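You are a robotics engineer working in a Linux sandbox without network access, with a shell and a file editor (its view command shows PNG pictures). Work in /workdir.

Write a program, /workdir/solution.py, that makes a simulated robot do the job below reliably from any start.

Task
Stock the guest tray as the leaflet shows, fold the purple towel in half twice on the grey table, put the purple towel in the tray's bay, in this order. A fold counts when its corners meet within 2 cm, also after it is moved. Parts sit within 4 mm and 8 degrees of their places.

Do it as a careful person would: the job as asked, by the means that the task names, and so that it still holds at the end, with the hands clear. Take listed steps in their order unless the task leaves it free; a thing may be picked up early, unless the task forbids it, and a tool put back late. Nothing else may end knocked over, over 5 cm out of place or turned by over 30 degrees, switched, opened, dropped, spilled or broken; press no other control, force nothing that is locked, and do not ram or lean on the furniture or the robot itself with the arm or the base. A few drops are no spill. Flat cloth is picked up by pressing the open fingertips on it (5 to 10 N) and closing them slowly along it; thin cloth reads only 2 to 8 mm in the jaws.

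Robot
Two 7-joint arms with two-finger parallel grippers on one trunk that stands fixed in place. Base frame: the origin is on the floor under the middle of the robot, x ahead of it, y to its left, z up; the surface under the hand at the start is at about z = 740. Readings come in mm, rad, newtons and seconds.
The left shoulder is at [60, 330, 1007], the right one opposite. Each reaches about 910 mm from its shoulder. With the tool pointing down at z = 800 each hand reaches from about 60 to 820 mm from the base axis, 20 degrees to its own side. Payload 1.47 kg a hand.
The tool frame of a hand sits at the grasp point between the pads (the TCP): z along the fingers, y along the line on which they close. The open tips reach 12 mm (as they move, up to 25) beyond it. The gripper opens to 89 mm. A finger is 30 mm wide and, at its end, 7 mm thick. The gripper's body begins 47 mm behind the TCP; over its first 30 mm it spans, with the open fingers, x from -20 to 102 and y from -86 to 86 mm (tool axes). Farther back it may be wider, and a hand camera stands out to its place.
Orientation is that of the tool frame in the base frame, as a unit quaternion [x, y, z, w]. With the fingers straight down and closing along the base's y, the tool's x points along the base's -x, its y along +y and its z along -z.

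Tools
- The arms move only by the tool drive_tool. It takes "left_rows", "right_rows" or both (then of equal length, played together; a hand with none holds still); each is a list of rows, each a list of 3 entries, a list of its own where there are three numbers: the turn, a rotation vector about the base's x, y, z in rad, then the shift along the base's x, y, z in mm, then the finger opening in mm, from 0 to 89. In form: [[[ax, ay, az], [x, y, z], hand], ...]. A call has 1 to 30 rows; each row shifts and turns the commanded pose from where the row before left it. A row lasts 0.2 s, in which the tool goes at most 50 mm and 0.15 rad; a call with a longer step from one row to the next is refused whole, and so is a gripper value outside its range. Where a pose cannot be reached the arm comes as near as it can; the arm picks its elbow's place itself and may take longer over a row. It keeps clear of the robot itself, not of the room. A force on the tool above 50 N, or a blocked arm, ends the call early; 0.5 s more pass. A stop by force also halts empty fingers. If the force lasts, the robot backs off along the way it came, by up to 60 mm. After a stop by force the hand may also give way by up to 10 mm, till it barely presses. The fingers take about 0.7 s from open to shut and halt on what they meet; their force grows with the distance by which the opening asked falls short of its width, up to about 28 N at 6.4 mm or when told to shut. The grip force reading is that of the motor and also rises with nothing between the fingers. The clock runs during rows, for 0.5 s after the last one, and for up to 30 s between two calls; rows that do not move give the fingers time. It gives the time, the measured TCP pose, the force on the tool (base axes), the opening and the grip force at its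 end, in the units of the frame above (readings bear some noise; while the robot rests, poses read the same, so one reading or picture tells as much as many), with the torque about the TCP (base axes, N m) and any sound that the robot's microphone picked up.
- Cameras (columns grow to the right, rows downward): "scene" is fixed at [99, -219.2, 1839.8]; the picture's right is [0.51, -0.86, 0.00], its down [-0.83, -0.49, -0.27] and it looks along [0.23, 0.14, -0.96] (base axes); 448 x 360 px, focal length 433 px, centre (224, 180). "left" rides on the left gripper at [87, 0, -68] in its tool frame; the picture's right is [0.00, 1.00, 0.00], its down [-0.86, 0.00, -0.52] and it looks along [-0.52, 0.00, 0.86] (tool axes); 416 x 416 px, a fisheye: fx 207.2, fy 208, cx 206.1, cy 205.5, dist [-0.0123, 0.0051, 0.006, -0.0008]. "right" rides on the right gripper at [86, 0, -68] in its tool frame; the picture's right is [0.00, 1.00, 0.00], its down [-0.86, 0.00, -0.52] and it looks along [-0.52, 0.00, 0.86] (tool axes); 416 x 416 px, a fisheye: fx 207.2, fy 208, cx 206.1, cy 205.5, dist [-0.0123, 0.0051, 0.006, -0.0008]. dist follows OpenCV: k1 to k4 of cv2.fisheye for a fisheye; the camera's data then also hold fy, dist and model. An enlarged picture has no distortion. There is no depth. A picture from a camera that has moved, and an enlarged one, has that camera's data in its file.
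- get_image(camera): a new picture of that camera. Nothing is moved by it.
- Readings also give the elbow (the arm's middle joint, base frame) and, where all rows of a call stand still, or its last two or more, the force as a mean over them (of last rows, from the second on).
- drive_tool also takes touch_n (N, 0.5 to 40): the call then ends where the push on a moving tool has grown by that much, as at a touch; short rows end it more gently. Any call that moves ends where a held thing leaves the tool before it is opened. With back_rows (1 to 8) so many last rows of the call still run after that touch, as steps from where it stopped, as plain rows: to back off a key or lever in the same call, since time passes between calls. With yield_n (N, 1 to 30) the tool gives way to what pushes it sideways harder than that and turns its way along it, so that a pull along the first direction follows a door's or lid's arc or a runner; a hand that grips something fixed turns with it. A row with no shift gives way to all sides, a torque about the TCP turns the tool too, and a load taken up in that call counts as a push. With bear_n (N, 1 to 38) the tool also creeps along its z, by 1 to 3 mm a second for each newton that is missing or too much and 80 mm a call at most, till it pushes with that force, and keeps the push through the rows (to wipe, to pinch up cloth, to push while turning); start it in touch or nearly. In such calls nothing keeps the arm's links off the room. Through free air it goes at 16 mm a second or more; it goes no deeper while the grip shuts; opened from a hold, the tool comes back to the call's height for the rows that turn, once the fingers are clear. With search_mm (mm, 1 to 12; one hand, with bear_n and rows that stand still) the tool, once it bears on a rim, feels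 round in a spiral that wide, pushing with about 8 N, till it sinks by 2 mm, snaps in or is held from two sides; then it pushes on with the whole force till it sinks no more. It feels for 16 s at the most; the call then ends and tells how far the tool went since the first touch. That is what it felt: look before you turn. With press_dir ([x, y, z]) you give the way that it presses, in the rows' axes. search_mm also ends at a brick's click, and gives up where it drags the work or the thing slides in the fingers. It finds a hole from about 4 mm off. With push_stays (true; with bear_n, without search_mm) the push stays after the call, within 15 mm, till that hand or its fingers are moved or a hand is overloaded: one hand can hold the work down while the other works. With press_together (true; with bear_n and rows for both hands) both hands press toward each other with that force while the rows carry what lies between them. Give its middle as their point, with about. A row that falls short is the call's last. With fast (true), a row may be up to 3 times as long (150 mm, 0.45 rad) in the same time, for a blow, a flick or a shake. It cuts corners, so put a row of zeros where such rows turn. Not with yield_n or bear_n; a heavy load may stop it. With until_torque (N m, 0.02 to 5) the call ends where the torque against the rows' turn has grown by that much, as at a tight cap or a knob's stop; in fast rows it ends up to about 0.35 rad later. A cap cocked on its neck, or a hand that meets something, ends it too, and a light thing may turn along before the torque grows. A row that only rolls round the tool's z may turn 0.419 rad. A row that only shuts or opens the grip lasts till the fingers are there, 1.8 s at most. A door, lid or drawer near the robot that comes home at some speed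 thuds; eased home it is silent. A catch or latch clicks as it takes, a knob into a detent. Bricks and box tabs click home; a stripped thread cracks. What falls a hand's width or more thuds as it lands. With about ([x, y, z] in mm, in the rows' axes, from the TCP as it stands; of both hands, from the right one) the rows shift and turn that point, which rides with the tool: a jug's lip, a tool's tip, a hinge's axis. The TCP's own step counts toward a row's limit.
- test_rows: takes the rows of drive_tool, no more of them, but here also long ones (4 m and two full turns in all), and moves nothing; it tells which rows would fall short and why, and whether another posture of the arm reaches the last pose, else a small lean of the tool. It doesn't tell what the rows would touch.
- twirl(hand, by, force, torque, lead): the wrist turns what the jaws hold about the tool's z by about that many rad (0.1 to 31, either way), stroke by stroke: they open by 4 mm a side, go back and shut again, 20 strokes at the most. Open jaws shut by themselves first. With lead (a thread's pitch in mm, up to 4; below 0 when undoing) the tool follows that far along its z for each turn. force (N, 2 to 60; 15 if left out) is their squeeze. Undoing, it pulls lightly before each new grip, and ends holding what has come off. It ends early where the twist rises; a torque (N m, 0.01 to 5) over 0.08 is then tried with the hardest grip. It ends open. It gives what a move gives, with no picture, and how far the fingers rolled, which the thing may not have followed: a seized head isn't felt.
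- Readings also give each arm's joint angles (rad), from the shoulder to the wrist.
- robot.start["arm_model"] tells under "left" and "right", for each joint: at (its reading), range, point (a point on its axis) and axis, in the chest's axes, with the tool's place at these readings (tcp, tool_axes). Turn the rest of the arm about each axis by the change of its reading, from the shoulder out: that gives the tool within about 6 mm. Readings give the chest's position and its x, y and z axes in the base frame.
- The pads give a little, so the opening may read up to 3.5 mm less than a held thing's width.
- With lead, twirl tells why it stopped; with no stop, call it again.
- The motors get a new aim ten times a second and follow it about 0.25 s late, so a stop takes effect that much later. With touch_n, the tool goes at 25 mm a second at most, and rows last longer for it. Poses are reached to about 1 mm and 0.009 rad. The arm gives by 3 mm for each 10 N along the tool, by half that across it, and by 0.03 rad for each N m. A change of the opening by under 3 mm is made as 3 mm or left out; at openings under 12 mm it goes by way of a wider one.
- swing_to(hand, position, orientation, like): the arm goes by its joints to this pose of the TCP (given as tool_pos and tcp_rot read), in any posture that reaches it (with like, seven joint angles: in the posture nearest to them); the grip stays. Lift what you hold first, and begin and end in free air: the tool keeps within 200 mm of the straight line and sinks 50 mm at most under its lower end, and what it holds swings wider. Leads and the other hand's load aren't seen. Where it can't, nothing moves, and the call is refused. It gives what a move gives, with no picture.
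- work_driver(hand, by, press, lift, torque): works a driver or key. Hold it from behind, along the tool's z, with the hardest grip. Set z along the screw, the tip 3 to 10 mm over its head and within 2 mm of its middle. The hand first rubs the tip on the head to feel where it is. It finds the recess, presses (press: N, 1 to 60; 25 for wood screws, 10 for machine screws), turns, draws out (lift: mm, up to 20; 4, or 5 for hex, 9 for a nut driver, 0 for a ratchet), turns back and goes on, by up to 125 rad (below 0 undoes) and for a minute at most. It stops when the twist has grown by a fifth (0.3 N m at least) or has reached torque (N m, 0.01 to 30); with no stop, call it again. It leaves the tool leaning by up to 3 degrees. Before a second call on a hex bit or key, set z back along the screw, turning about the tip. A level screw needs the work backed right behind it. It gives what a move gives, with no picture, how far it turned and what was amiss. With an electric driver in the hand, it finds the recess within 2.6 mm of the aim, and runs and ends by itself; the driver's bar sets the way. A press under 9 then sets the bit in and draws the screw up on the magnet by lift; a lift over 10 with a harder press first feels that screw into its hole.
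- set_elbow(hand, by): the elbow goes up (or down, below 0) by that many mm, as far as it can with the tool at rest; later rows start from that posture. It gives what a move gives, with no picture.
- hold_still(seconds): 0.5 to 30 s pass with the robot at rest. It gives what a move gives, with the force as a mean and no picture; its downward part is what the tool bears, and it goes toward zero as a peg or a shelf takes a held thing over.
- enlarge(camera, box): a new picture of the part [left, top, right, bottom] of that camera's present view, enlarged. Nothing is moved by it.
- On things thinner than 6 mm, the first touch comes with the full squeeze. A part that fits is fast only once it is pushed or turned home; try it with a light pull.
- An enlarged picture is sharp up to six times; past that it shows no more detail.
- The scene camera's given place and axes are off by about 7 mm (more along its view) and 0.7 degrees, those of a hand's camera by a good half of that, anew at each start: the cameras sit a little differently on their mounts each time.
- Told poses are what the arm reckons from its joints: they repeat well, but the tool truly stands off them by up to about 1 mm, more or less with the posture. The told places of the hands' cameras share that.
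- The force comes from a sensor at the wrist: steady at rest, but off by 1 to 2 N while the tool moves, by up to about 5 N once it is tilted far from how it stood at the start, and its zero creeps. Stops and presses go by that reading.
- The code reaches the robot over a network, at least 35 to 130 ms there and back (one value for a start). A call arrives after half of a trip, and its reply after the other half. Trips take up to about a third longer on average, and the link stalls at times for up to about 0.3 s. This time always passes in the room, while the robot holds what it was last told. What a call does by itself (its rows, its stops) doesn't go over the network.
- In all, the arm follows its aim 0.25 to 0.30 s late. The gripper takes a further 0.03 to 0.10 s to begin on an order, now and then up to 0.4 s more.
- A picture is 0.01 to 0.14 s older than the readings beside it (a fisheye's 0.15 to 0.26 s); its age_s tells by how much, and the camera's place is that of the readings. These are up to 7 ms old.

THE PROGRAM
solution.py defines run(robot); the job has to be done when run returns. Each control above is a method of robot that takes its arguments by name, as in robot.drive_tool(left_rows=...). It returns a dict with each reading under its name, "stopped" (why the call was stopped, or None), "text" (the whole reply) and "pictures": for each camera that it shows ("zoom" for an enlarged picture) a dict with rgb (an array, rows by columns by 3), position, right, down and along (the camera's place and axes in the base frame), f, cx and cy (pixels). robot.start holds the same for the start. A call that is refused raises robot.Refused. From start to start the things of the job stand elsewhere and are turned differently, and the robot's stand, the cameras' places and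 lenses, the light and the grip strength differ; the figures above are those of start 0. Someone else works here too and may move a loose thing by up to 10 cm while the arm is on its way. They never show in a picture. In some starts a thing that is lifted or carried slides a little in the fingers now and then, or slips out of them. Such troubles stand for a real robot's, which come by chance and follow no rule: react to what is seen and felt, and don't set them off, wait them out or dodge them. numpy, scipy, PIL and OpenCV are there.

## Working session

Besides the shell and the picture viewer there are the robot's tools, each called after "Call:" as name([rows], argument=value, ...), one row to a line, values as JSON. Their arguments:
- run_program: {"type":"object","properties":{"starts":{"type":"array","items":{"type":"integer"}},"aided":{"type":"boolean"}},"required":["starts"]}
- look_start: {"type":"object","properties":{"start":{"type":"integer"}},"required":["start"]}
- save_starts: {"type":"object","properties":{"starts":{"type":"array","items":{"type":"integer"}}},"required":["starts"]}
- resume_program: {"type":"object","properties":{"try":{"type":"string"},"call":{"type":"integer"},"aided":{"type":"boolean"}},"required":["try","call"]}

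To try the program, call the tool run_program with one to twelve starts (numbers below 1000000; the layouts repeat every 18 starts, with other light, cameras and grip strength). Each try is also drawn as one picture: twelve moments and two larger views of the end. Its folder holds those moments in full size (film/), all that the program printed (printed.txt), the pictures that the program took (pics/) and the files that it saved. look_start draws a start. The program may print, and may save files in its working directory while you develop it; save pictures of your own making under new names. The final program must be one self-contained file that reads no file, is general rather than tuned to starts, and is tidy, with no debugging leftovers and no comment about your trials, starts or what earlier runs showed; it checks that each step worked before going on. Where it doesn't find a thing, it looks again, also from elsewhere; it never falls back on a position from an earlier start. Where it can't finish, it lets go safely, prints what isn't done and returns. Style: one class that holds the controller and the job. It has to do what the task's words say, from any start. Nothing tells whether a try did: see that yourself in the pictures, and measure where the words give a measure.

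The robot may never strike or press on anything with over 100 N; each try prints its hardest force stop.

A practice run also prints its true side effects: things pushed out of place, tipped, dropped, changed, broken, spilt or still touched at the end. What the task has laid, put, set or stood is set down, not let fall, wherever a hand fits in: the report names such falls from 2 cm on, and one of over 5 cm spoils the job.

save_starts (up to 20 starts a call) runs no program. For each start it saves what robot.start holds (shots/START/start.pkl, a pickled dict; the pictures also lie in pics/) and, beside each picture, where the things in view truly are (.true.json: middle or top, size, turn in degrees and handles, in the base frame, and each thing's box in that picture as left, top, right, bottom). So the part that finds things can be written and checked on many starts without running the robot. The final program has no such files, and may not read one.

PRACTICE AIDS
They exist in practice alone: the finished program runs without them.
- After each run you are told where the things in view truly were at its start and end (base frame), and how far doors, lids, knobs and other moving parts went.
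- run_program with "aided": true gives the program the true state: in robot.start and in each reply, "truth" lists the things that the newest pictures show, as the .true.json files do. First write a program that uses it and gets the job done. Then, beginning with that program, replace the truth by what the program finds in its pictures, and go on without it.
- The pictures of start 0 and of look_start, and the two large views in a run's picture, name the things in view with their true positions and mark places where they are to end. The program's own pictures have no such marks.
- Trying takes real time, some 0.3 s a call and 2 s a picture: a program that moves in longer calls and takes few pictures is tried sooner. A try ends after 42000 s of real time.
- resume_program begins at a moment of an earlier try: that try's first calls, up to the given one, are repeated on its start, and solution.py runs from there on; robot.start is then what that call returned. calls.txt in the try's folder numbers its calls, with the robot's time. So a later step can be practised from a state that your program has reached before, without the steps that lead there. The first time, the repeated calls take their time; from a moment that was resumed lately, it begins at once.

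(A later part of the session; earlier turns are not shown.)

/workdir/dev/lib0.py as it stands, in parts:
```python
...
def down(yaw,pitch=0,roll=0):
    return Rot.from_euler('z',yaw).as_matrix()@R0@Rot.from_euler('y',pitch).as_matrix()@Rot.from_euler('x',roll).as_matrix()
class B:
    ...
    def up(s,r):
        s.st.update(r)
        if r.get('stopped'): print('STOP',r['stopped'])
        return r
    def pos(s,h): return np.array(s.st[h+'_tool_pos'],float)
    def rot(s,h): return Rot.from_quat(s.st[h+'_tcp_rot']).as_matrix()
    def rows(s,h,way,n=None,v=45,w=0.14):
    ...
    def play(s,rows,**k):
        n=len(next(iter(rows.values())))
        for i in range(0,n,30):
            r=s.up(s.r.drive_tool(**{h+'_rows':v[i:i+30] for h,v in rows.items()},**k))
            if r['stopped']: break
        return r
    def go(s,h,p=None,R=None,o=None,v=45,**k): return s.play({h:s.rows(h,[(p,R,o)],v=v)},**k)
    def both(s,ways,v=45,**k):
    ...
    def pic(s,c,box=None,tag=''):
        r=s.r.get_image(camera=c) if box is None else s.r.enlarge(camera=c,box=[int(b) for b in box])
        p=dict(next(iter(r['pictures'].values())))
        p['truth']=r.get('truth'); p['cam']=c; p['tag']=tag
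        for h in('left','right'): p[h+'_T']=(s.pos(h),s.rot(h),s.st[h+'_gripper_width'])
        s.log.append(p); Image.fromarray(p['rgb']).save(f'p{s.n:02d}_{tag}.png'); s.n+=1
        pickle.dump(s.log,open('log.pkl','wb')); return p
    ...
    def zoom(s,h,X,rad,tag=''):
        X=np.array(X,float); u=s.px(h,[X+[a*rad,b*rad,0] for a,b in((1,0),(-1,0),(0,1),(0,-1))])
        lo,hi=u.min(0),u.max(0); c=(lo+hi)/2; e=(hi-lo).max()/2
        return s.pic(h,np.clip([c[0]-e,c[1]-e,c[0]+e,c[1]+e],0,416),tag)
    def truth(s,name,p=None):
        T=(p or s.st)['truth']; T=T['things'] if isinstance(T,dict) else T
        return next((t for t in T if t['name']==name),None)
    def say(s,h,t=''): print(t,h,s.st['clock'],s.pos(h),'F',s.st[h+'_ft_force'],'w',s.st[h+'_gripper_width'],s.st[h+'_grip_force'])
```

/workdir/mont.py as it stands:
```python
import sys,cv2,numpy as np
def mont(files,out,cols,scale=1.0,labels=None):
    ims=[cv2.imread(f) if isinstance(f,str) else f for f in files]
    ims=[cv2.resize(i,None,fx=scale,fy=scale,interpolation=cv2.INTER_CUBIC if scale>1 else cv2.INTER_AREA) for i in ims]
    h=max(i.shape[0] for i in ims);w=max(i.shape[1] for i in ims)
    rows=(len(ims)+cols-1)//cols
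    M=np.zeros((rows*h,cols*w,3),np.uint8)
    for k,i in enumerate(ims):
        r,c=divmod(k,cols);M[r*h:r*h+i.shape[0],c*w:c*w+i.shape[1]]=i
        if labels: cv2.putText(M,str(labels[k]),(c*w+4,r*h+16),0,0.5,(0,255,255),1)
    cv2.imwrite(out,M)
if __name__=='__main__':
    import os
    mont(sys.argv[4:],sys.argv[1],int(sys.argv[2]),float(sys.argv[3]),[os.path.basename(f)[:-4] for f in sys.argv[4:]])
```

View /workdir/v/a.png

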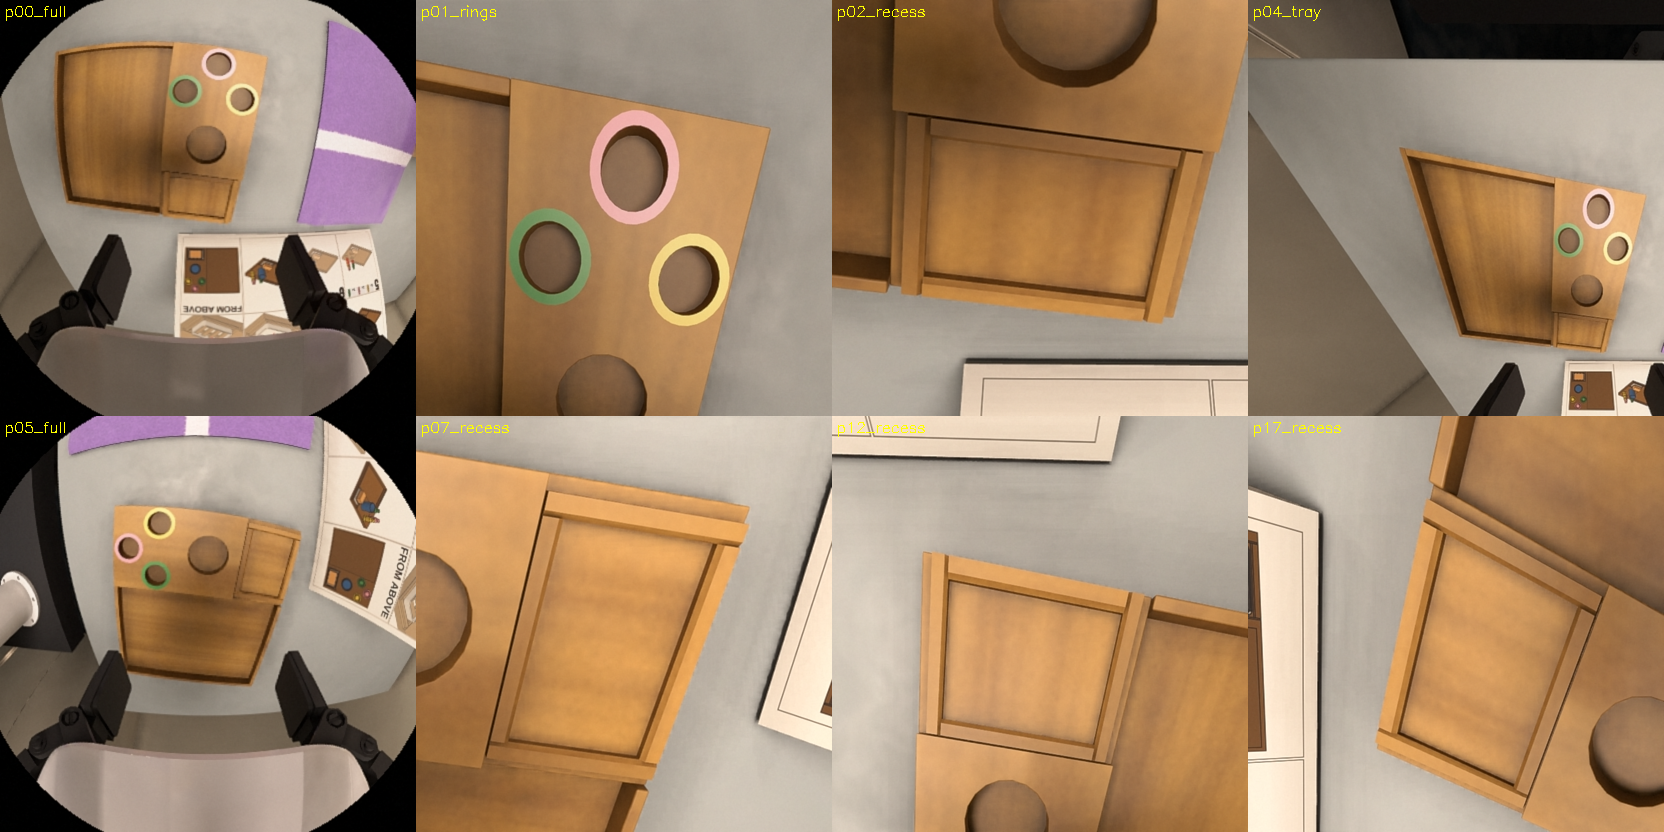

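View /workdir/v/b.png

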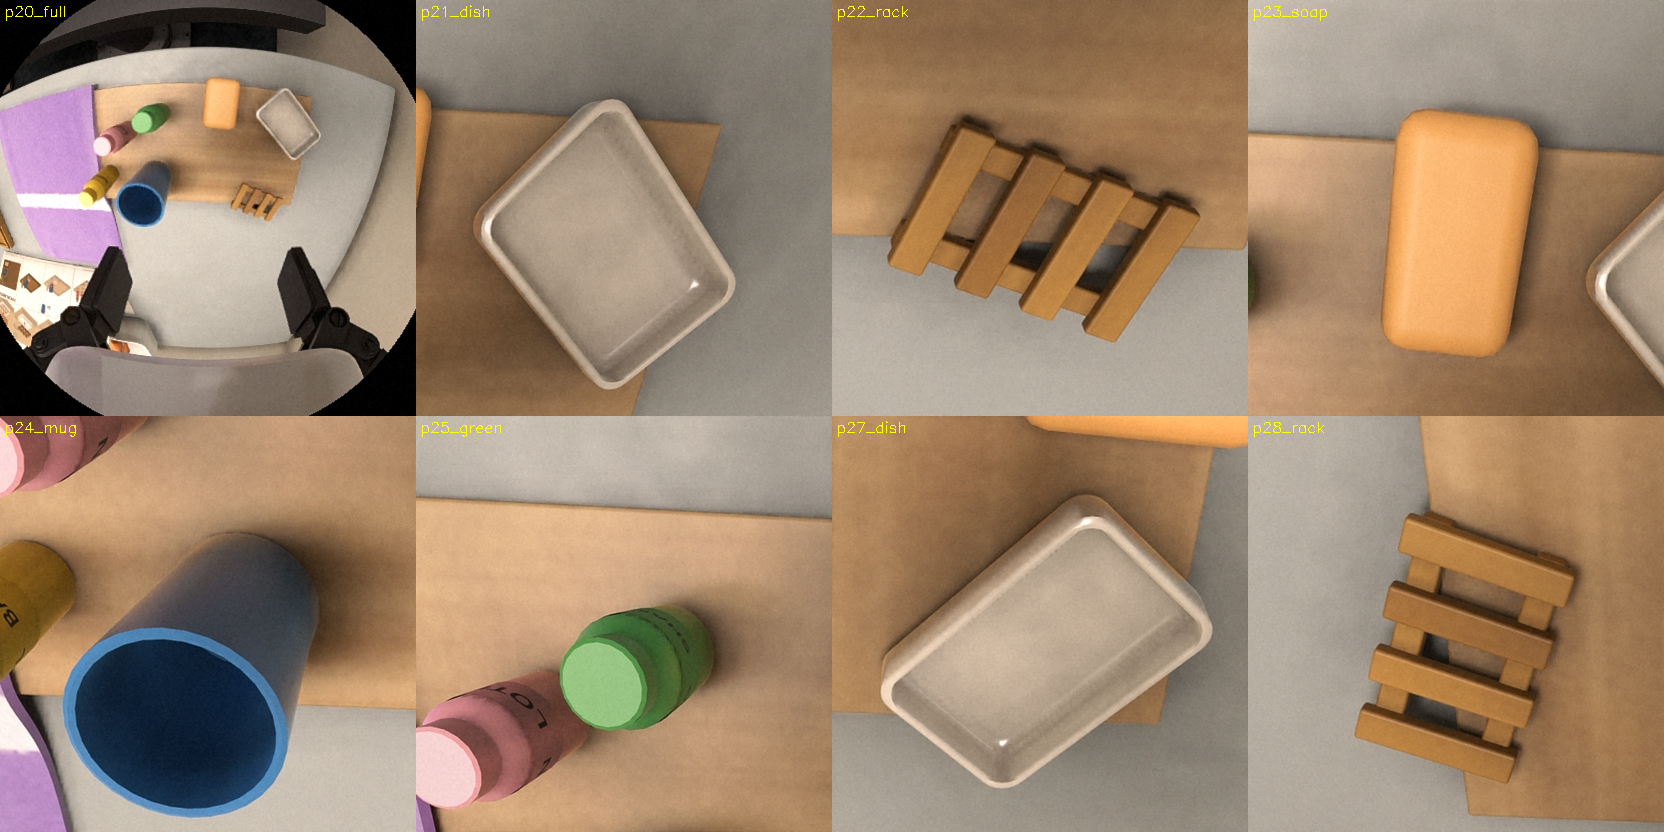

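```bash
cd /workdir/dev; cat > e2.py <<'E'
def run(robot):
    b=B(robot); h='left'
    b.go(h,[540,330,800],down(0))
    for o in (89,70,56,44,28,15,0):
        b.go(h,[540,330,772],down(0),o); b.play({h:b.rows(h,[(None,None,None)],n=[3])})
        r=b.go(h,[540,330,745],None,v=2,touch_n=3); b.say(h,'touch %d'%o)
        r=b.up(robot.hold_still(seconds=0.5)); b.say(h,'   rest')
    print(r['text'])
    b.go(h,[540,330,900],down(0),89)
    b.pic('left',[60,220,200,360],'fingL'); b.pic('left',[250,220,390,360],'fingR')
    b.go(h,None,None,0); b.pic('left',None,'shut'); b.pic('left',[140,200,280,340],'shut')
    # gripper seen from the side by the other hand
    b.both({'left':[([400,120,950],down(0),89)],'right':[([400,-150,1000],down(-np.pi/2*3+2*np.pi,-1.0),89)]})
    b.pic('right',None,'side'); b.zoom('right',[370,120,1030],150,'side')
    b.go('left',None,down(np.pi/2)); b.zoom('right',[400,120,1030],150,'side2'); b.pic('right',None,'side')
    b.go('left',None,None,30); b.pic('right',None,'side');b.pic('scene',None,'scene')
E
cat lib0.py e2.py > ../solution.py
```

```text
(no output)
```

Call:
run_program(starts=[2], aided=true)

```text
start 2: the program ran to its end; ended at 54 s after 44 calls; force stops 0; side effects: none; picture: runs/004_start2/film.png
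truly, at the start (base frame, mm): bamboo guest tray middle [414.0, -373.0, 752.0], turned 180.0 degrees; white soap dish middle [302.0, 369.0, 758.0], turned 134.0 degrees; bamboo soap rack middle [401.0, 270.0, 753.0], turned -91.0 degrees; orange guest soap middle [308.0, 262.0, 762.0], turned -1.0 degrees; blue tooth mug middle [412.0, 176.0, 790.0], turned -144.0 degrees; green guest bottle middle [282.0, 205.0, 790.0], turned -107.0 degrees; pink guest bottle middle [285.0, 107.0, 790.0], turned 176.0 degrees; yellow guest bottle middle [333.0, 108.0, 790.0], turned 13.0 degrees; purple towel middle [410.0, -89.0, 743.0], its own corners [[235.0, 36.0, 743.0], [236.0, -212.0, 743.0], [579.0, -209.0, 743.0], [584.0, 32.0, 744.0]], 100% lying open; grey table top [645.0, -70.0, 740.0], turned -90.0 degrees; tray's bay top [468.0, -374.0, 747.0], turned 180.0 degrees; toiletries board middle [353.0, 236.0, 744.0], turned -91.0 degrees; guest tray leaflet middle [712.0, -99.0, 873.0], turned -90.0 degrees
truly, at the end (base frame, mm): bamboo guest tray middle [414.0, -373.0, 752.0], turned 180.0 degrees; white soap dish middle [302.0, 369.0, 758.0], turned 134.0 degrees; bamboo soap rack middle [401.0, 270.0, 753.0], turned -91.0 degrees; orange guest soap middle [308.0, 262.0, 762.0], turned -1.0 degrees; blue tooth mug middle [412.0, 176.0, 790.0], turned -144.0 degrees; green guest bottle middle [282.0, 205.0, 790.0], turned -107.0 degrees; pink guest bottle middle [285.0, 107.0, 790.0], turned 176.0 degrees; yellow guest bottle middle [333.0, 108.0, 790.0], turned 13.0 degrees; purple towel middle [410.0, -89.0, 743.0], its own corners [[235.0, 36.0, 743.0], [236.0, -212.0, 743.0], [579.0, -209.0, 743.0], [584.0, 32.0, 744.0]], 100% lying open; grey table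 top [645.0, -70.0, 740.0], turned -90.0 degrees; tray's bay top [468.0, -374.0, 747.0], turned 180.0 degrees; toiletries board middle [353.0, 236.0, 744.0], turned -91.0 degrees; guest tray leaflet middle [712.0, -99.0, 873.0], turned -90.0 degrees
 the commanded pose now lies on the row's line, as far along as the tool got
touch 70 left 13.4 [540.3 330.1 758.8] F [0.1, 0.3, 0.6] w 70.0 0.7
   rest left 14.5 [540.2 330.1 758.8] F [0.0, 0.2, 0.3] w 70.0 0.2
STOP stopped in row 7 (left hand): the force on the tool changed by as much as was asked; the commanded pose now lies on the row's line, as far along as the tool got
touch 56 left 19.1 [539.9 330.1 762. ] F [0.1, 0.1, 0.5] w 56.4 0.0
   rest left 20.2 [539.8 330.1 762. ] F [0.1, 0.3, 0.4] w 56.4 0.1
STOP stopped in row 7 (left hand): the force on the tool changed by as much as was asked; the commanded pose now lies on the row's line, as far along as the tool got
touch 44 left 24.7 [540.4 329.7 763.7] F [0.0, 0.1, 0.3] w 44.4 0.0
   rest left 25.8 [540.3 329.7 763.6] F [0.0, -0.1, 0.3] w 44.4 0.0
STOP stopped in row 6 (left hand): the force on the tool changed by as much as was asked; the commanded pose now lies on the row's line, as far along as the tool got
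touch 28 left 30.1 [540.2 330.1 765.1] F [0.1, 0.1, 0.4] w 28.4 0.1
   rest left 31.2 [540.1 330.1 765.1] F [0.0, 0.3, 0.4] w 28.4 0.1
STOP stopped in row 6 (left hand): the force on the tool changed by as much as was asked; the commanded pose now lies on the row's line, as far along as the tool got
touch 15 left 35.0 [539.8 330.  765.2] F [-0.2, 0.1, 0.3] w 15.2 0.1
   rest left 36.1 [539.6 330.  765.2] F [-0.2, 0.2, 0.2] w 15.2 0.0
STOP stopped in row 6 (left hand): the force on the tool changed by as much as was asked; the commanded pose now lies on the row's line, as far along as the tool got
touch 0 left 40.0 [540.  330.2 764.5] F [-0.2, 0.1, 0.2] w 0.0 21.8
   rest left 41.0 [539.9 330.2 764.6] F [0.1, 0.0, 0.2] w 0.0 21.0
clock: 41.0
left_tool_pos: [539.9, 330.2, 764.6]
left_tcp_rot: [0.0, 1.0, 0.0, 0.0]
left_ft_force: [0.1, 0.0, 0.2]
left_mean force: [-0.07, 0.11, 0.24]
left_moment: [0.01, 0.02, 0.01]
left_gripper_width: 0.0
left_grip_force: 21.0
left_joint angles: [-0.291, 0.393, 0.286, 2.203, -0.202, 0.571, -2.997]
left_elbow: [216.0, 360.9, 1258.2]
right_tool_pos: [446.7, -392.8, 989.5]
right_tcp_rot: [-0.001, 1.0, 0.001, 0.0]
right_ft_force: [-0.2, -0.1, 0.0]
right_mean force: [-0.24, -0.03, 0.05]
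right_moment: [0.02, -0.02, -0.01]
right_gripper_width: 88.8
right_grip_force: 0.1
right_joint angles: [-1.014, -0.389, 0.754, 2.25, 0.284, 1.197, 2.735]
right_elbow: [49.9, -247.1, 1293.0]
chest position: [0.1, -0.0, 1006.9]
chest axes: [[1.0, 0.0, 0.0], [0.0, 1.0, 0.0], [0.0, 0.0, 1.0]]
```

```bash
cd /workdir/runs/004_start2; head -8 printed.txt | cut -c1-150; python3 ../../mont.py ../../v/a.png 4 1 p00* p02* p03* p04* p05* p06* p08* p09*
```

```text
STOP stopped in row 12 (left hand): the force on the tool changed by as much as was asked; the commanded pose now lies on the row's line, as far along
touch 89 left 7.3 [539.6 330.5 752.5] F [-0.1, 0.1, 0.2] w 88.8 0.1
   rest left 8.4 [539.5 330.5 752.5] F [-0.2, 0.4, 0.1] w 88.8 0.2
STOP stopped in row 9 (left hand): the force on the tool changed by as much as was asked; the commanded pose now lies on the row's line, as far along 
touch 70 left 13.4 [540.3 330.1 758.8] F [0.1, 0.3, 0.6] w 70.0 0.7
   rest left 14.5 [540.2 330.1 758.8] F [0.0, 0.2, 0.3] w 70.0 0.2
STOP stopped in row 7 (left hand): the force on the tool changed by as much as was asked; the commanded pose now lies on the row's line, as far along 
touch 56 left 19.1 [539.9 330.1 762. ] F [0.1, 0.1, 0.5] w 56.4 0.0
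```

View /workdir/v/a.png

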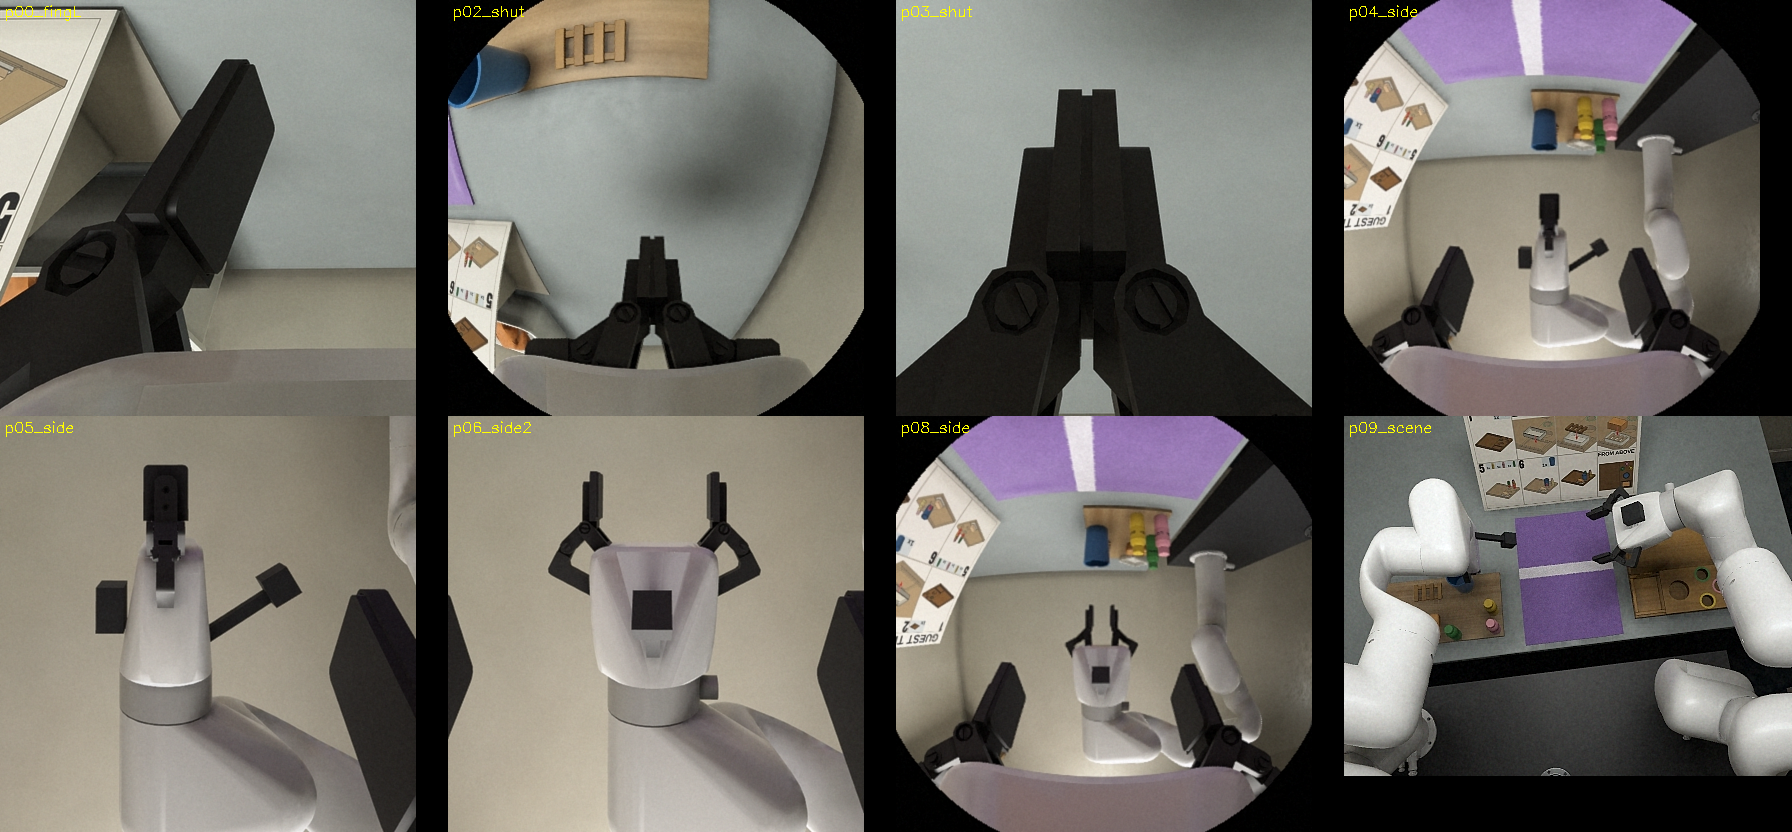

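```bash
cd /workdir/dev; cat >> lib0.py <<'E'
def tip(o): return float(np.interp(o,[0,15,28,44,56,70,89],[24.6,25.2,25.1,23.7,22,18.8,12.5]))
def corners(b):
    r=b.r.get_image(camera='scene'); t=b.truth('purple towel',r)
    print('towel',None if t is None else (np.array(t['own_corners']).astype(int).tolist(),t['top_z'],t['lies_open']))
    return None if t is None else np.array(t['own_corners'])
def pinch(b,hs,o,force=7,n=12):
    b.play({h:[[[0,0,0],[0,0,-2],o]]*12 for h in hs},touch_n=2) if len(hs)==1 else None
    rows=[[[0,0,0],[0,0,0],o]]*5+[[[0,0,0],[0,0,0],float(x)] for x in np.linspace(o,0,n+1)[1:]]+[[[0,0,0],[0,0,0],0]]*3
    r=b.play({h:rows for h in hs},bear_n=force)
    for h in hs: b.op[h]=0; b.say(h,'pinched')
E
cat > e3.py <<'E'
def run(robot):
    b=B(robot); h='right'
    b.go('left',[400,300,1000])
    for k,(o,off) in enumerate([(50,10),(50,40),(70,10)]):
        c=corners(b); y=c[1][1]; x=c[1][0]
        b.go(h,[x+25,y+off,830],down(0),o); b.go(h,[x+25,y+off,752+tip(o)])
        b.pic(h,[106,130,306,330],f'pre{k}')
        pinch(b,[h],o)
        b.pic(h,[106,130,306,330],f'pin{k}')
        b.go(h,b.pos(h)+[0,15,60],v=15); b.say(h,'lift')
        b.pic(h,[56,80,356,380],f'lift{k}')
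        b.go(h,b.pos(h)+[0,-15,-52],v=15); b.go(h,None,None,60); b.go(h,b.pos(h)+[0,0,60],v=15)
        b.pic(h,[56,30,356,330],f'rel{k}')
    corners(b)
E
cat lib0.py e3.py > ../solution.py
```

```text
(no output)
```

Call:
run_program(starts=[17], aided=true)

```text
start 17: the program ran to its end; ended at 65 s after 41 calls; force stops 0; side effects: none; picture: runs/005_start17/film.png
truly, at the start (base frame, mm): bamboo guest tray middle [460.0, -461.0, 752.0], turned 6.0 degrees; white soap dish middle [328.0, 403.0, 758.0], turned 161.0 degrees; bamboo soap rack middle [476.0, 386.0, 753.0], turned 23.0 degrees; orange guest soap middle [392.0, 319.0, 762.0], turned 168.0 degrees; blue tooth mug middle [471.0, 238.0, 790.0], turned -79.0 degrees; green guest bottle middle [473.0, 168.0, 790.0], turned -174.0 degrees; pink guest bottle middle [319.0, 116.0, 754.0], turned 102.0 degrees; yellow guest bottle middle [413.0, 167.0, 790.0], turned 47.0 degrees; purple towel middle [490.0, -85.0, 743.0], its own corners [[314.0, 37.0, 743.0], [318.0, -211.0, 743.0], [660.0, -202.0, 744.0], [661.0, 38.0, 748.0]], 100% lying open; grey table top [695.0, -70.0, 740.0], turned -90.0 degrees; tray's bay top [406.0, -466.0, 747.0], turned 6.0 degrees; toiletries board middle [416.0, 288.0, 744.0], turned -79.0 degrees; guest tray leaflet middle [760.0, -120.0, 873.0], turned -90.0 degrees
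truly, at the end (base frame, mm): bamboo guest tray middle [460.0, -461.0, 752.0], turned 6.0 degrees; white soap dish middle [328.0, 403.0, 758.0], turned 161.0 degrees; bamboo soap rack middle [476.0, 386.0, 753.0], turned 23.0 degrees; orange guest soap middle [392.0, 319.0, 762.0], turned 168.0 degrees; blue tooth mug middle [471.0, 238.0, 790.0], turned -79.0 degrees; green guest bottle middle [473.0, 168.0, 790.0], turned -174.0 degrees; pink guest bottle middle [319.0, 116.0, 754.0], turned 102.0 degrees; yellow guest bottle middle [413.0, 167.0, 790.0], turned 47.0 degrees; purple towel middle [464.0, -126.0, 743.0], its own corners [[272.0, -40.0, 743.0], [317.0, -276.0, 743.0], [646.0, -219.0, 743.0], [615.0, 24.0, 744.0]], 100% lying open; grey table top [695.0, -70.0, 740.0], turned -90.0 degrees; tray's bay top [406.0, -466.0, 747.0], turned 6.0 degrees; toiletries board middle [416.0, 288.0, 744.0], turned -79.0 degrees; guest tray leaflet middle [760.0, -120.0, 873.0], turned -90.0 degrees
towel ([[314, 37, 743], [318, -211, 743], [660, -202, 744], [661, 38, 748]], 752.0, 1.0)
STOP stopped in row 7 (right hand): the force on the tool changed by as much as was asked; the commanded pose now lies on the row's line, as far along as the tool got
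pinched right 14.9 [ 345.3 -199.8  767.8] F [0.1, 0.5, 7.6] w 4.8 20.9
lift right 16.7 [ 343.4 -186.4  825. ] F [0.2, 0.1, -0.1] w 4.8 20.8
towel ([[299, 13, 743], [316, -226, 743], [650, -212, 743], [648, 34, 744]], 749.0, 1.0)
STOP stopped in row 6 (right hand): the force on the tool changed by as much as was asked; the commanded pose now lies on the row's line, as far along as the tool got
pinched right 35.5 [ 342.8 -184.5  768.7] F [-0.1, 0.1, 8.4] w 7.3 8.5
lift right 37.4 [ 341.1 -170.9  826.4] F [0.0, 0.0, 0.0] w 5.9 4.8
towel ([[289, -6, 743], [314, -241, 743], [643, -217, 743], [636, 29, 744]], 752.0, 0.99)
STOP stopped in row 6 (right hand): the force on the tool changed by as much as was asked; the commanded pose now lies on the row's line, as far along as the tool got
pinched right 58.2 [ 340.1 -230.7  768.4] F [-1.2, 0.9, 8.8] w 6.7 4.0
lift right 60.1 [ 338.7 -215.9  826.2] F [0.3, 0.1, -0.1] w 6.7 4.2
towel ([[272, -40, 743], [317, -276, 743], [646, -219, 743], [615, 24, 744]], 748.0, 1.0)
```

```bash
cd /workdir/runs; cd $(ls | tail -1); cut -c1-150 printed.txt | grep -v STOP; python3 ../../mont.py ../../v/a.png 4 0.8 p??_*
```

```text
towel ([[314, 37, 743], [318, -211, 743], [660, -202, 744], [661, 38, 748]], 752.0, 1.0)
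pinched right 14.9 [ 345.3 -199.8  767.8] F [0.1, 0.5, 7.6] w 4.8 20.9
lift right 16.7 [ 343.4 -186.4  825. ] F [0.2, 0.1, -0.1] w 4.8 20.8
towel ([[299, 13, 743], [316, -226, 743], [650, -212, 743], [648, 34, 744]], 749.0, 1.0)
pinched right 35.5 [ 342.8 -184.5  768.7] F [-0.1, 0.1, 8.4] w 7.3 8.5
lift right 37.4 [ 341.1 -170.9  826.4] F [0.0, 0.0, 0.0] w 5.9 4.8
towel ([[289, -6, 743], [314, -241, 743], [643, -217, 743], [636, 29, 744]], 752.0, 0.99)
pinched right 58.2 [ 340.1 -230.7  768.4] F [-1.2, 0.9, 8.8] w 6.7 4.0
lift right 60.1 [ 338.7 -215.9  826.2] F [0.3, 0.1, -0.1] w 6.7 4.2
towel ([[272, -40, 743], [317, -276, 743], [646, -219, 743], [615, 24, 744]], 748.0, 1.0)
```

View /workdir/v/a.png

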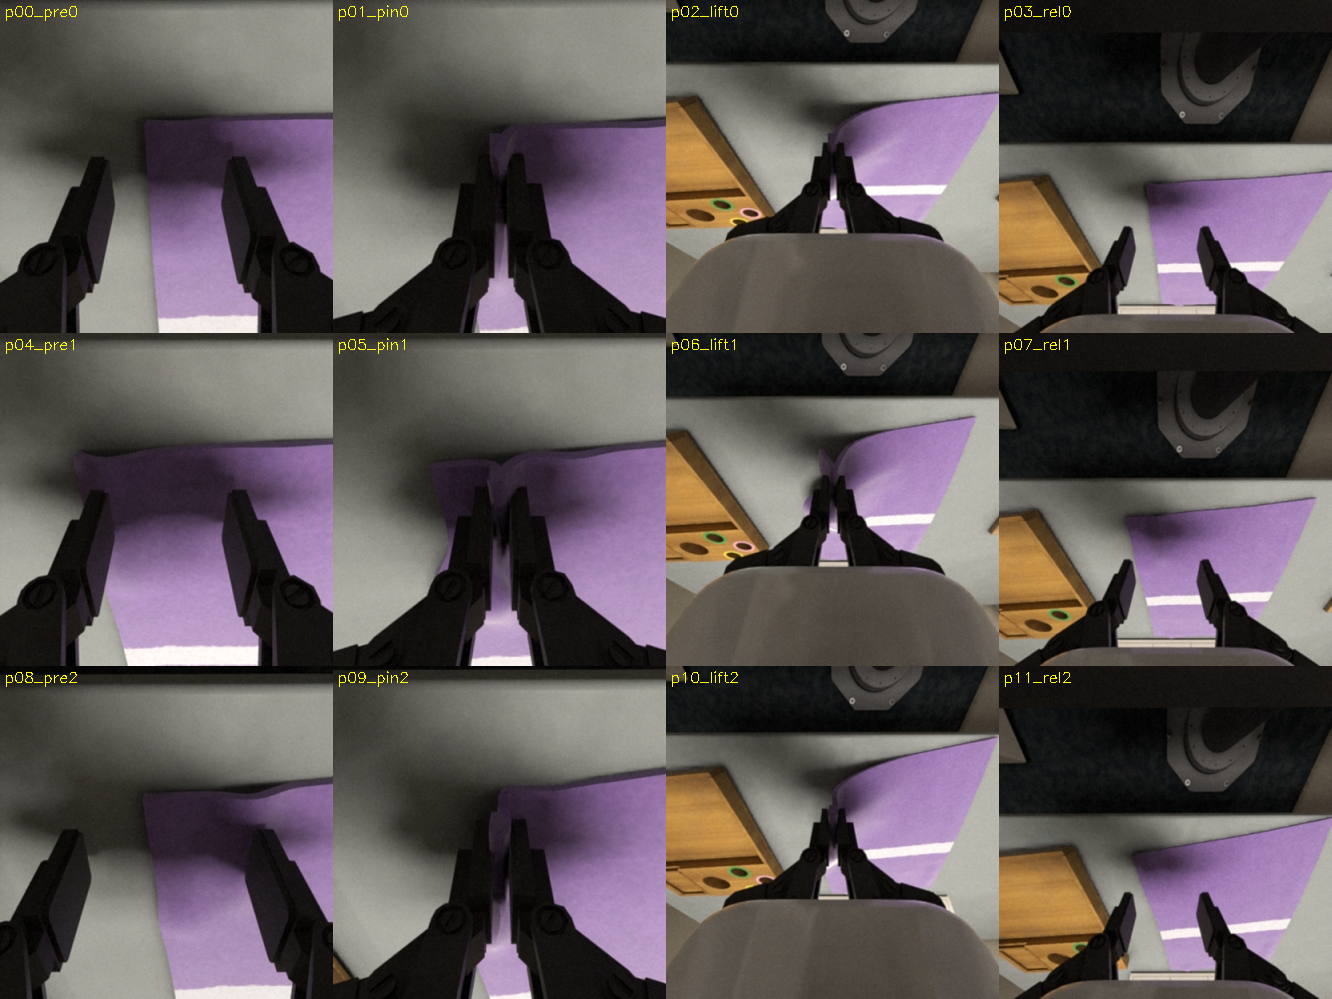

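Call:
save_starts(starts=[35,53,71,89,107,125])

```text
shots/35: start.pkl, pics/000_scene.true.json, pics/000_right.true.json, pics/000_left.true.json
shots/53: start.pkl, pics/000_scene.true.json, pics/000_right.true.json, pics/000_left.true.json
shots/71: start.pkl, pics/000_scene.true.json, pics/000_right.true.json, pics/000_left.true.json
shots/89: start.pkl, pics/000_scene.true.json, pics/000_right.true.json, pics/000_left.true.json
shots/107: start.pkl, pics/000_scene.true.json, pics/000_right.true.json, pics/000_left.true.json
shots/125: start.pkl, pics/000_scene.true.json, pics/000_right.true.json, pics/000_left.true.json
```

```bash
cd /workdir; python3 -c "
import pickle,json
for i in (17,35,53,71,89,107,125):
    s=pickle.load(open(f'shots/{i}/start.pkl','rb')); T={t['name']:t for t in json.load(open(f'shots/{i}/pics/000_left.true.json'))['things']}
    print(i,s['pictures']['scene']['position'],s['pictures']['left']['f'],s['left_tool_pos'],s['left_joint angles'],s['right_joint angles'],T['purple towel']['centre'],T['white soap dish']['centre'])
for i in range(18):
    s=pickle.load(open(f'shots/{i}/start.pkl','rb')); print(i,s['left_joint angles'],s['right_joint angles'],s['pictures']['scene']['position'],s['pictures']['scene']['f'],s['chest position'])
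"
```

```text
17 [  97.2 -130.3 1875.4] 207.2 [460.1, 53.8, 1000.7] [0.508, 0.035, 0.098, 1.904, -0.003, 1.204, -2.534] [1.155, -0.398, -0.916, 2.046, -0.319, 1.358, -2.793] [490.0, -85.0, 743.0] [328.0, 403.0, 758.0]
35 [ -17.2  -96.6 1837. ] 207.2 [388.9, 47.5, 1093.5] [0.637, -0.152, 0.066, 1.843, 0.01, 1.45, -2.44] [1.477, -0.871, -0.867, 2.15, -0.625, 1.634, -2.36] [490.0, -85.0, 743.0] [328.0, 403.0, 758.0]
53 [  237.  -1015.8  1216.2] 207.2 [378.2, 101.9, 1092.6] [0.756, -0.293, -0.112, 1.981, -0.033, 1.454, -2.491] [1.269, -0.871, -0.672, 2.171, -0.504, 1.702, -2.423] [490.0, -85.0, 743.0] [328.0, 403.0, 758.0]
71 [  71.3  -36.6 1868.3] 207.2 [381.8, 87.8, 1065.5] [0.866, -0.265, -0.19, 2.028, -0.051, 1.375, -2.45] [1.358, -0.634, -0.759, 2.077, -0.421, 1.555, -2.428] [490.0, -85.0, 743.0] [328.0, 403.0, 758.0]
89 [ 112.6  -53.5 1880.6] 207.2 [449.2, 106.6, 984.7] [0.469, -0.079, 0.051, 2.075, 0.002, 1.147, -2.625] [-1.075, -0.374, 0.792, 1.957, 0.265, 1.457, 2.793] [490.0, -85.0, 743.0] [327.0, 403.0, 758.0]
107 [  23.9 -291.2 2202. ] 207.2 [460.9, 44.1, 1002.4] [0.419, 0.056, 0.206, 1.874, -0.012, 1.213, -2.512] [-1.239, -0.185, 0.991, 2.072, 0.166, 1.175, 2.822] [490.0, -85.0, 743.0] [327.0, 403.0, 758.0]
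125 [ 118.  -272.6 1862.5] 207.2 [446.1, 121.9, 990.5] [0.464, -0.117, 0.028, 2.101, 0.003, 1.159, -2.651] [-1.115, -0.649, 0.843, 2.107, 0.469, 1.51, 2.726] [490.0, -85.0, 743.0] [328.0, 403.0, 758.0]
0 [0.696, -0.234, -0.236, 1.998, -0.056, 1.372, -2.665] [2.004, -0.796, -1.557, 1.726, -0.801, 1.471, -2.588] [  99.  -219.2 1839.8] 433.3 [0.1, -0.1, 1007.0]
1 [0.436, 0.101, 0.234, 1.742, -0.024, 1.3, -2.468] [-1.173, -0.407, 0.784, 2.059, 0.288, 1.386, 2.655] [  55.  -263.6 1908.5] 419.9 [0.0, -0.0, 1006.9]
2 [0.468, -0.087, 0.044, 2.084, 0.003, 1.143, -2.632] [-1.014, -0.389, 0.754, 2.25, 0.284, 1.197, 2.735] [  54.9  -40.6 1825.5] 431.5 [0.1, -0.0, 1006.9]
3 [0.693, -0.22, -0.236, 2.129, -0.054, 1.227, -2.662] [1.445, -0.48, -0.838, 2.028, -0.354, 1.456, -2.431] [ -30.5    1.9 1483.2] 167.3 [-0.1, 0.1, 1007.0]
4 [0.873, -0.278, -0.201, 1.974, -0.056, 1.44, -2.456] [1.426, -0.478, -0.883, 2.189, -0.374, 1.29, -2.431] [ 143.8 -164.8 1884.3] 389.5 [0.0, -0.0, 1006.9]
5 [0.654, -0.367, -0.264, 2.084, -0.093, 1.414, -2.717] [1.646, -0.553, -1.147, 2.101, -0.517, 1.323, -2.44] [  59.3  -23.8 1885. ] 396.0 [-0.1, -0.0, 1007.1]
6 [0.565, -0.11, 0.164, 1.902, 0.017, 1.347, -2.417] [-1.264, -0.396, 0.73, 2.035, 0.264, 1.412, 2.525] [ 145.1 -200.3 1855.7] 426.6 [-0.1, -0.0, 1007.1]
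7 [0.393, -0.042, 0.075, 1.843, 0.002, 1.339, -2.672] [1.395, -0.567, -0.801, 2.089, -0.398, 1.477, -2.424] [ -65.2   83.3 1880. ] 456.2 [0.1, 0.1, 1007.0]
8 [0.693, -0.182, -0.227, 2.164, -0.044, 1.155, -2.656] [1.656, -0.735, -1.005, 2.042, -0.604, 1.552, -2.335] [  25.1  -65.2 1843.2] 414.6 [0.0, 0.0, 1006.9]
9 [0.695, -0.234, -0.028, 1.991, -0.007, 1.382, -2.473] [1.728, -0.492, -1.246, 2.056, -0.485, 1.29, -2.475] [  14.4  192.9 2197.2] 494.5 [0.0, -0.0, 1007.0]
10 [0.695, -0.227, -0.026, 1.967, -0.007, 1.401, -2.471] [1.379, -0.586, -0.829, 2.192, -0.428, 1.388, -2.416] [ -29.6   -6.9 1484.5] 204.0 [-0.0, 0.1, 1007.0]
11 [1.061, -0.372, -0.38, 2.065, -0.138, 1.424, -2.419] [-1.6, -0.482, 1.253, 2.091, 0.483, 1.25, 2.592] [  90.9   69.4 1849.6] 445.3 [-0.2, 0.0, 1006.9]
12 [0.698, -0.211, -0.017, 2.007, -0.003, 1.347, -2.463] [1.316, -0.723, -0.717, 2.101, -0.452, 1.62, -2.428] [  83.7  -84.3 1883.3] 425.4 [-0.1, 0.1, 1006.9]
13 [1.524, -0.548, -1.14, 2.164, -0.524, 1.271, -2.531] [1.412, -0.541, -0.817, 2.082, -0.389, 1.457, -2.424] [-147.8  -54.7 2204.5] 494.5 [0.2, 0.1, 1006.9]
14 [0.723, -0.194, -0.239, 2.004, -0.047, 1.328, -2.644] [1.349, -0.641, -0.778, 2.155, -0.436, 1.484, -2.421] [  53.4   30.4 1837.5] 433.4 [0.1, -0.1, 1007.1]
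15 [1.22, -0.51, -0.949, 2.234, -0.431, 1.251, -2.662] [0.457, -0.079, 0.073, 1.95, 0.007, 1.269, -2.613] [ -39.7    1.6 1475.2] 227.6 [-0.0, 0.1, 1007.1]
16 [1.068, -0.422, -0.396, 2.082, -0.159, 1.456, -2.417] [1.333, -0.66, -0.761, 2.145, -0.436, 1.513, -2.426] [  -7.3    3.6 1850.9] 362.5 [0.2, -0.1, 1007.2]
17 [0.508, 0.035, 0.098, 1.904, -0.003, 1.204, -2.534] [1.155, -0.398, -0.916, 2.046, -0.319, 1.358, -2.793] [  97.2 -130.3 1875.4] 410.0 [-0.0, 0.0, 1007.1]
```

```bash
cd /workdir/dev; cat > e4.py <<'E'
def unit(v): v=np.array(v,float); return v/np.linalg.norm(v)
def facing(d,yaw0):
    a=np.arctan2(d[1],d[0])-np.pi/2
    return a+np.pi*np.round((yaw0-a)/np.pi)
def grab(b,P,d,yaws,o=50,off=10,zs=745):
    # P: hand -> point on edge ; d: inward direction
    b.both({h:[(np.r_[P[h][:2]+d[:2]*off,850],down(facing(d,yaws[h])),o)] for h in P})
    b.both({h:[(np.r_[P[h][:2]+d[:2]*off,zs+3+tip(o)],None,None)] for h in P},v=30)
    rows=[[[0,0,0],[0,0,0],o]]*6+[[[0,0,0],[0,0,0],float(x)] for x in np.linspace(o,0,9)[1:]]+[[[0,0,0],[0,0,0],0]]*2
    b.play({h:rows for h in P},bear_n=7)
    for h in P: b.op[h]=0; b.say(h,'pinched')
def arc(b,ends,d,lean,height,n=10):
    ax=np.cross([0,0,1],d); ways={}
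    for h,e in ends.items():
        R=b.rot(h); s=b.pos(h)+R[:,2]*25; w=[]
        for t in np.linspace(0,1,n+1)[1:]:
            Q=Rot.from_rotvec(ax*lean*t).as_matrix()@R
            p=s+(e-s)*(1-np.cos(np.pi*t))/2+[0,0,height*np.sin(np.pi*t)]
            w.append((p-Q[:,2]*25,Q,None))
        ways[h]=w
    b.both(ways,v=40)
    for h in ends: b.say(h,'arc end'); print(ways[h][-1][0])
def letgo(b,hs,o=30):
    b.both({h:[(None,None,o)] for h in hs})
    b.both({h:[(b.pos(h)-b.rot(h)[:,2]*40,None,None),(b.pos(h)-b.rot(h)[:,2]*40+[0,0,80],None,None)] for h in hs},v=20)
def run(robot):
    b=B(robot); key=int(b.st['pictures']['scene']['position'][0]); t0=time.time()
    lean,g={97:(0.8,12),-17:(0.3,12),71:(0.0,12),112:(0.55,12)}[key]; print(lean,g)
    for h,y,like in(('left',150,[0.7,-0.2,-0.2,2.0,0,1.3,-1.2]),('right',-150,[0.7,-0.2,-0.2,2.0,0,1.3,-1.2])):
        b.up(robot.swing_to(hand=h,position=[430,y*1.3,1000],orientation=list(Rot.from_matrix(down(np.sign(y)*np.pi/2)).as_quat()),like=like)); print(b.st[h+'_joint angles'])
    c=corners(b); a=unit(np.r_[(c[2]+c[3]-c[0]-c[1])[:2],0]); l=np.cross([0,0,1],a)
    Y={'left':-np.pi/2*0+np.pi/2,'right':-np.pi/2}
    Y={'left':np.pi/2,'right':-np.pi/2}
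    P={'left':c[0]+a*70-l*60,'right':c[1]+a*70+l*60}
    b.both({h:[(np.r_[P[h][:2],850],None,20),(np.r_[P[h][:2],747+25],None,None)] for h in P})
    b.play({h:[[[0,0,0],[0,0,0],20]]*4+[[[0,0,0],[-5,0,0],20]]*6 for h in P},bear_n=4)
    for h in P: b.say(h,'dragged')
    b.both({h:[(b.pos(h)+[0,0,80],None,None)] for h in P})
    c=corners(b); a=unit(np.r_[(c[2]+c[3]-c[0]-c[1])[:2],0]); l=np.cross([0,0,1],a); print('t',time.time()-t0)
    grab(b,{'left':c[3]-l*25,'right':c[2]+l*25},-a,Y)
    c=corners(b); print('t',time.time()-t0)
    z=752+12*np.sin(lean)
    arc(b,{'left':np.r_[(c[0]-l*25+a*g)[:2],z],'right':np.r_[(c[1]+l*25+a*g)[:2],z]},-a,lean,125)
    b.pic('left',[56,80,356,380],'end1')
    letgo(b,['left','right']); print('t',time.time()-t0)
    b.both({'left':[([430,250,1000],down(Y['left']),None)],'right':[([380,-200,900],down(0),50)]})
    c=corners(b); b.pic('right',None,'fold1')
    m=(c[1]+c[2])/2+a*86; h='right'
    grab(b,{h:m},l,{h:0},zs=752); b.pic(h,[106,130,306,330],'pin2')
    c=corners(b); print('t',time.time()-t0)
    arc(b,{h:np.r_[((c[0]+c[3])/2+a*86-l*g)[:2],z+10]},l,lean,85); b.pic(h,[56,80,356,380],'end2')
    letgo(b,[h]); b.go(h,np.r_[m[:2]+l[:2]*180,900],down(0)); c=corners(b); b.pic(h,None,'fold2'); print('t',time.time()-t0)
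E
cat lib0.py e4.py > ../solution.py
```

```text
(no output)
```

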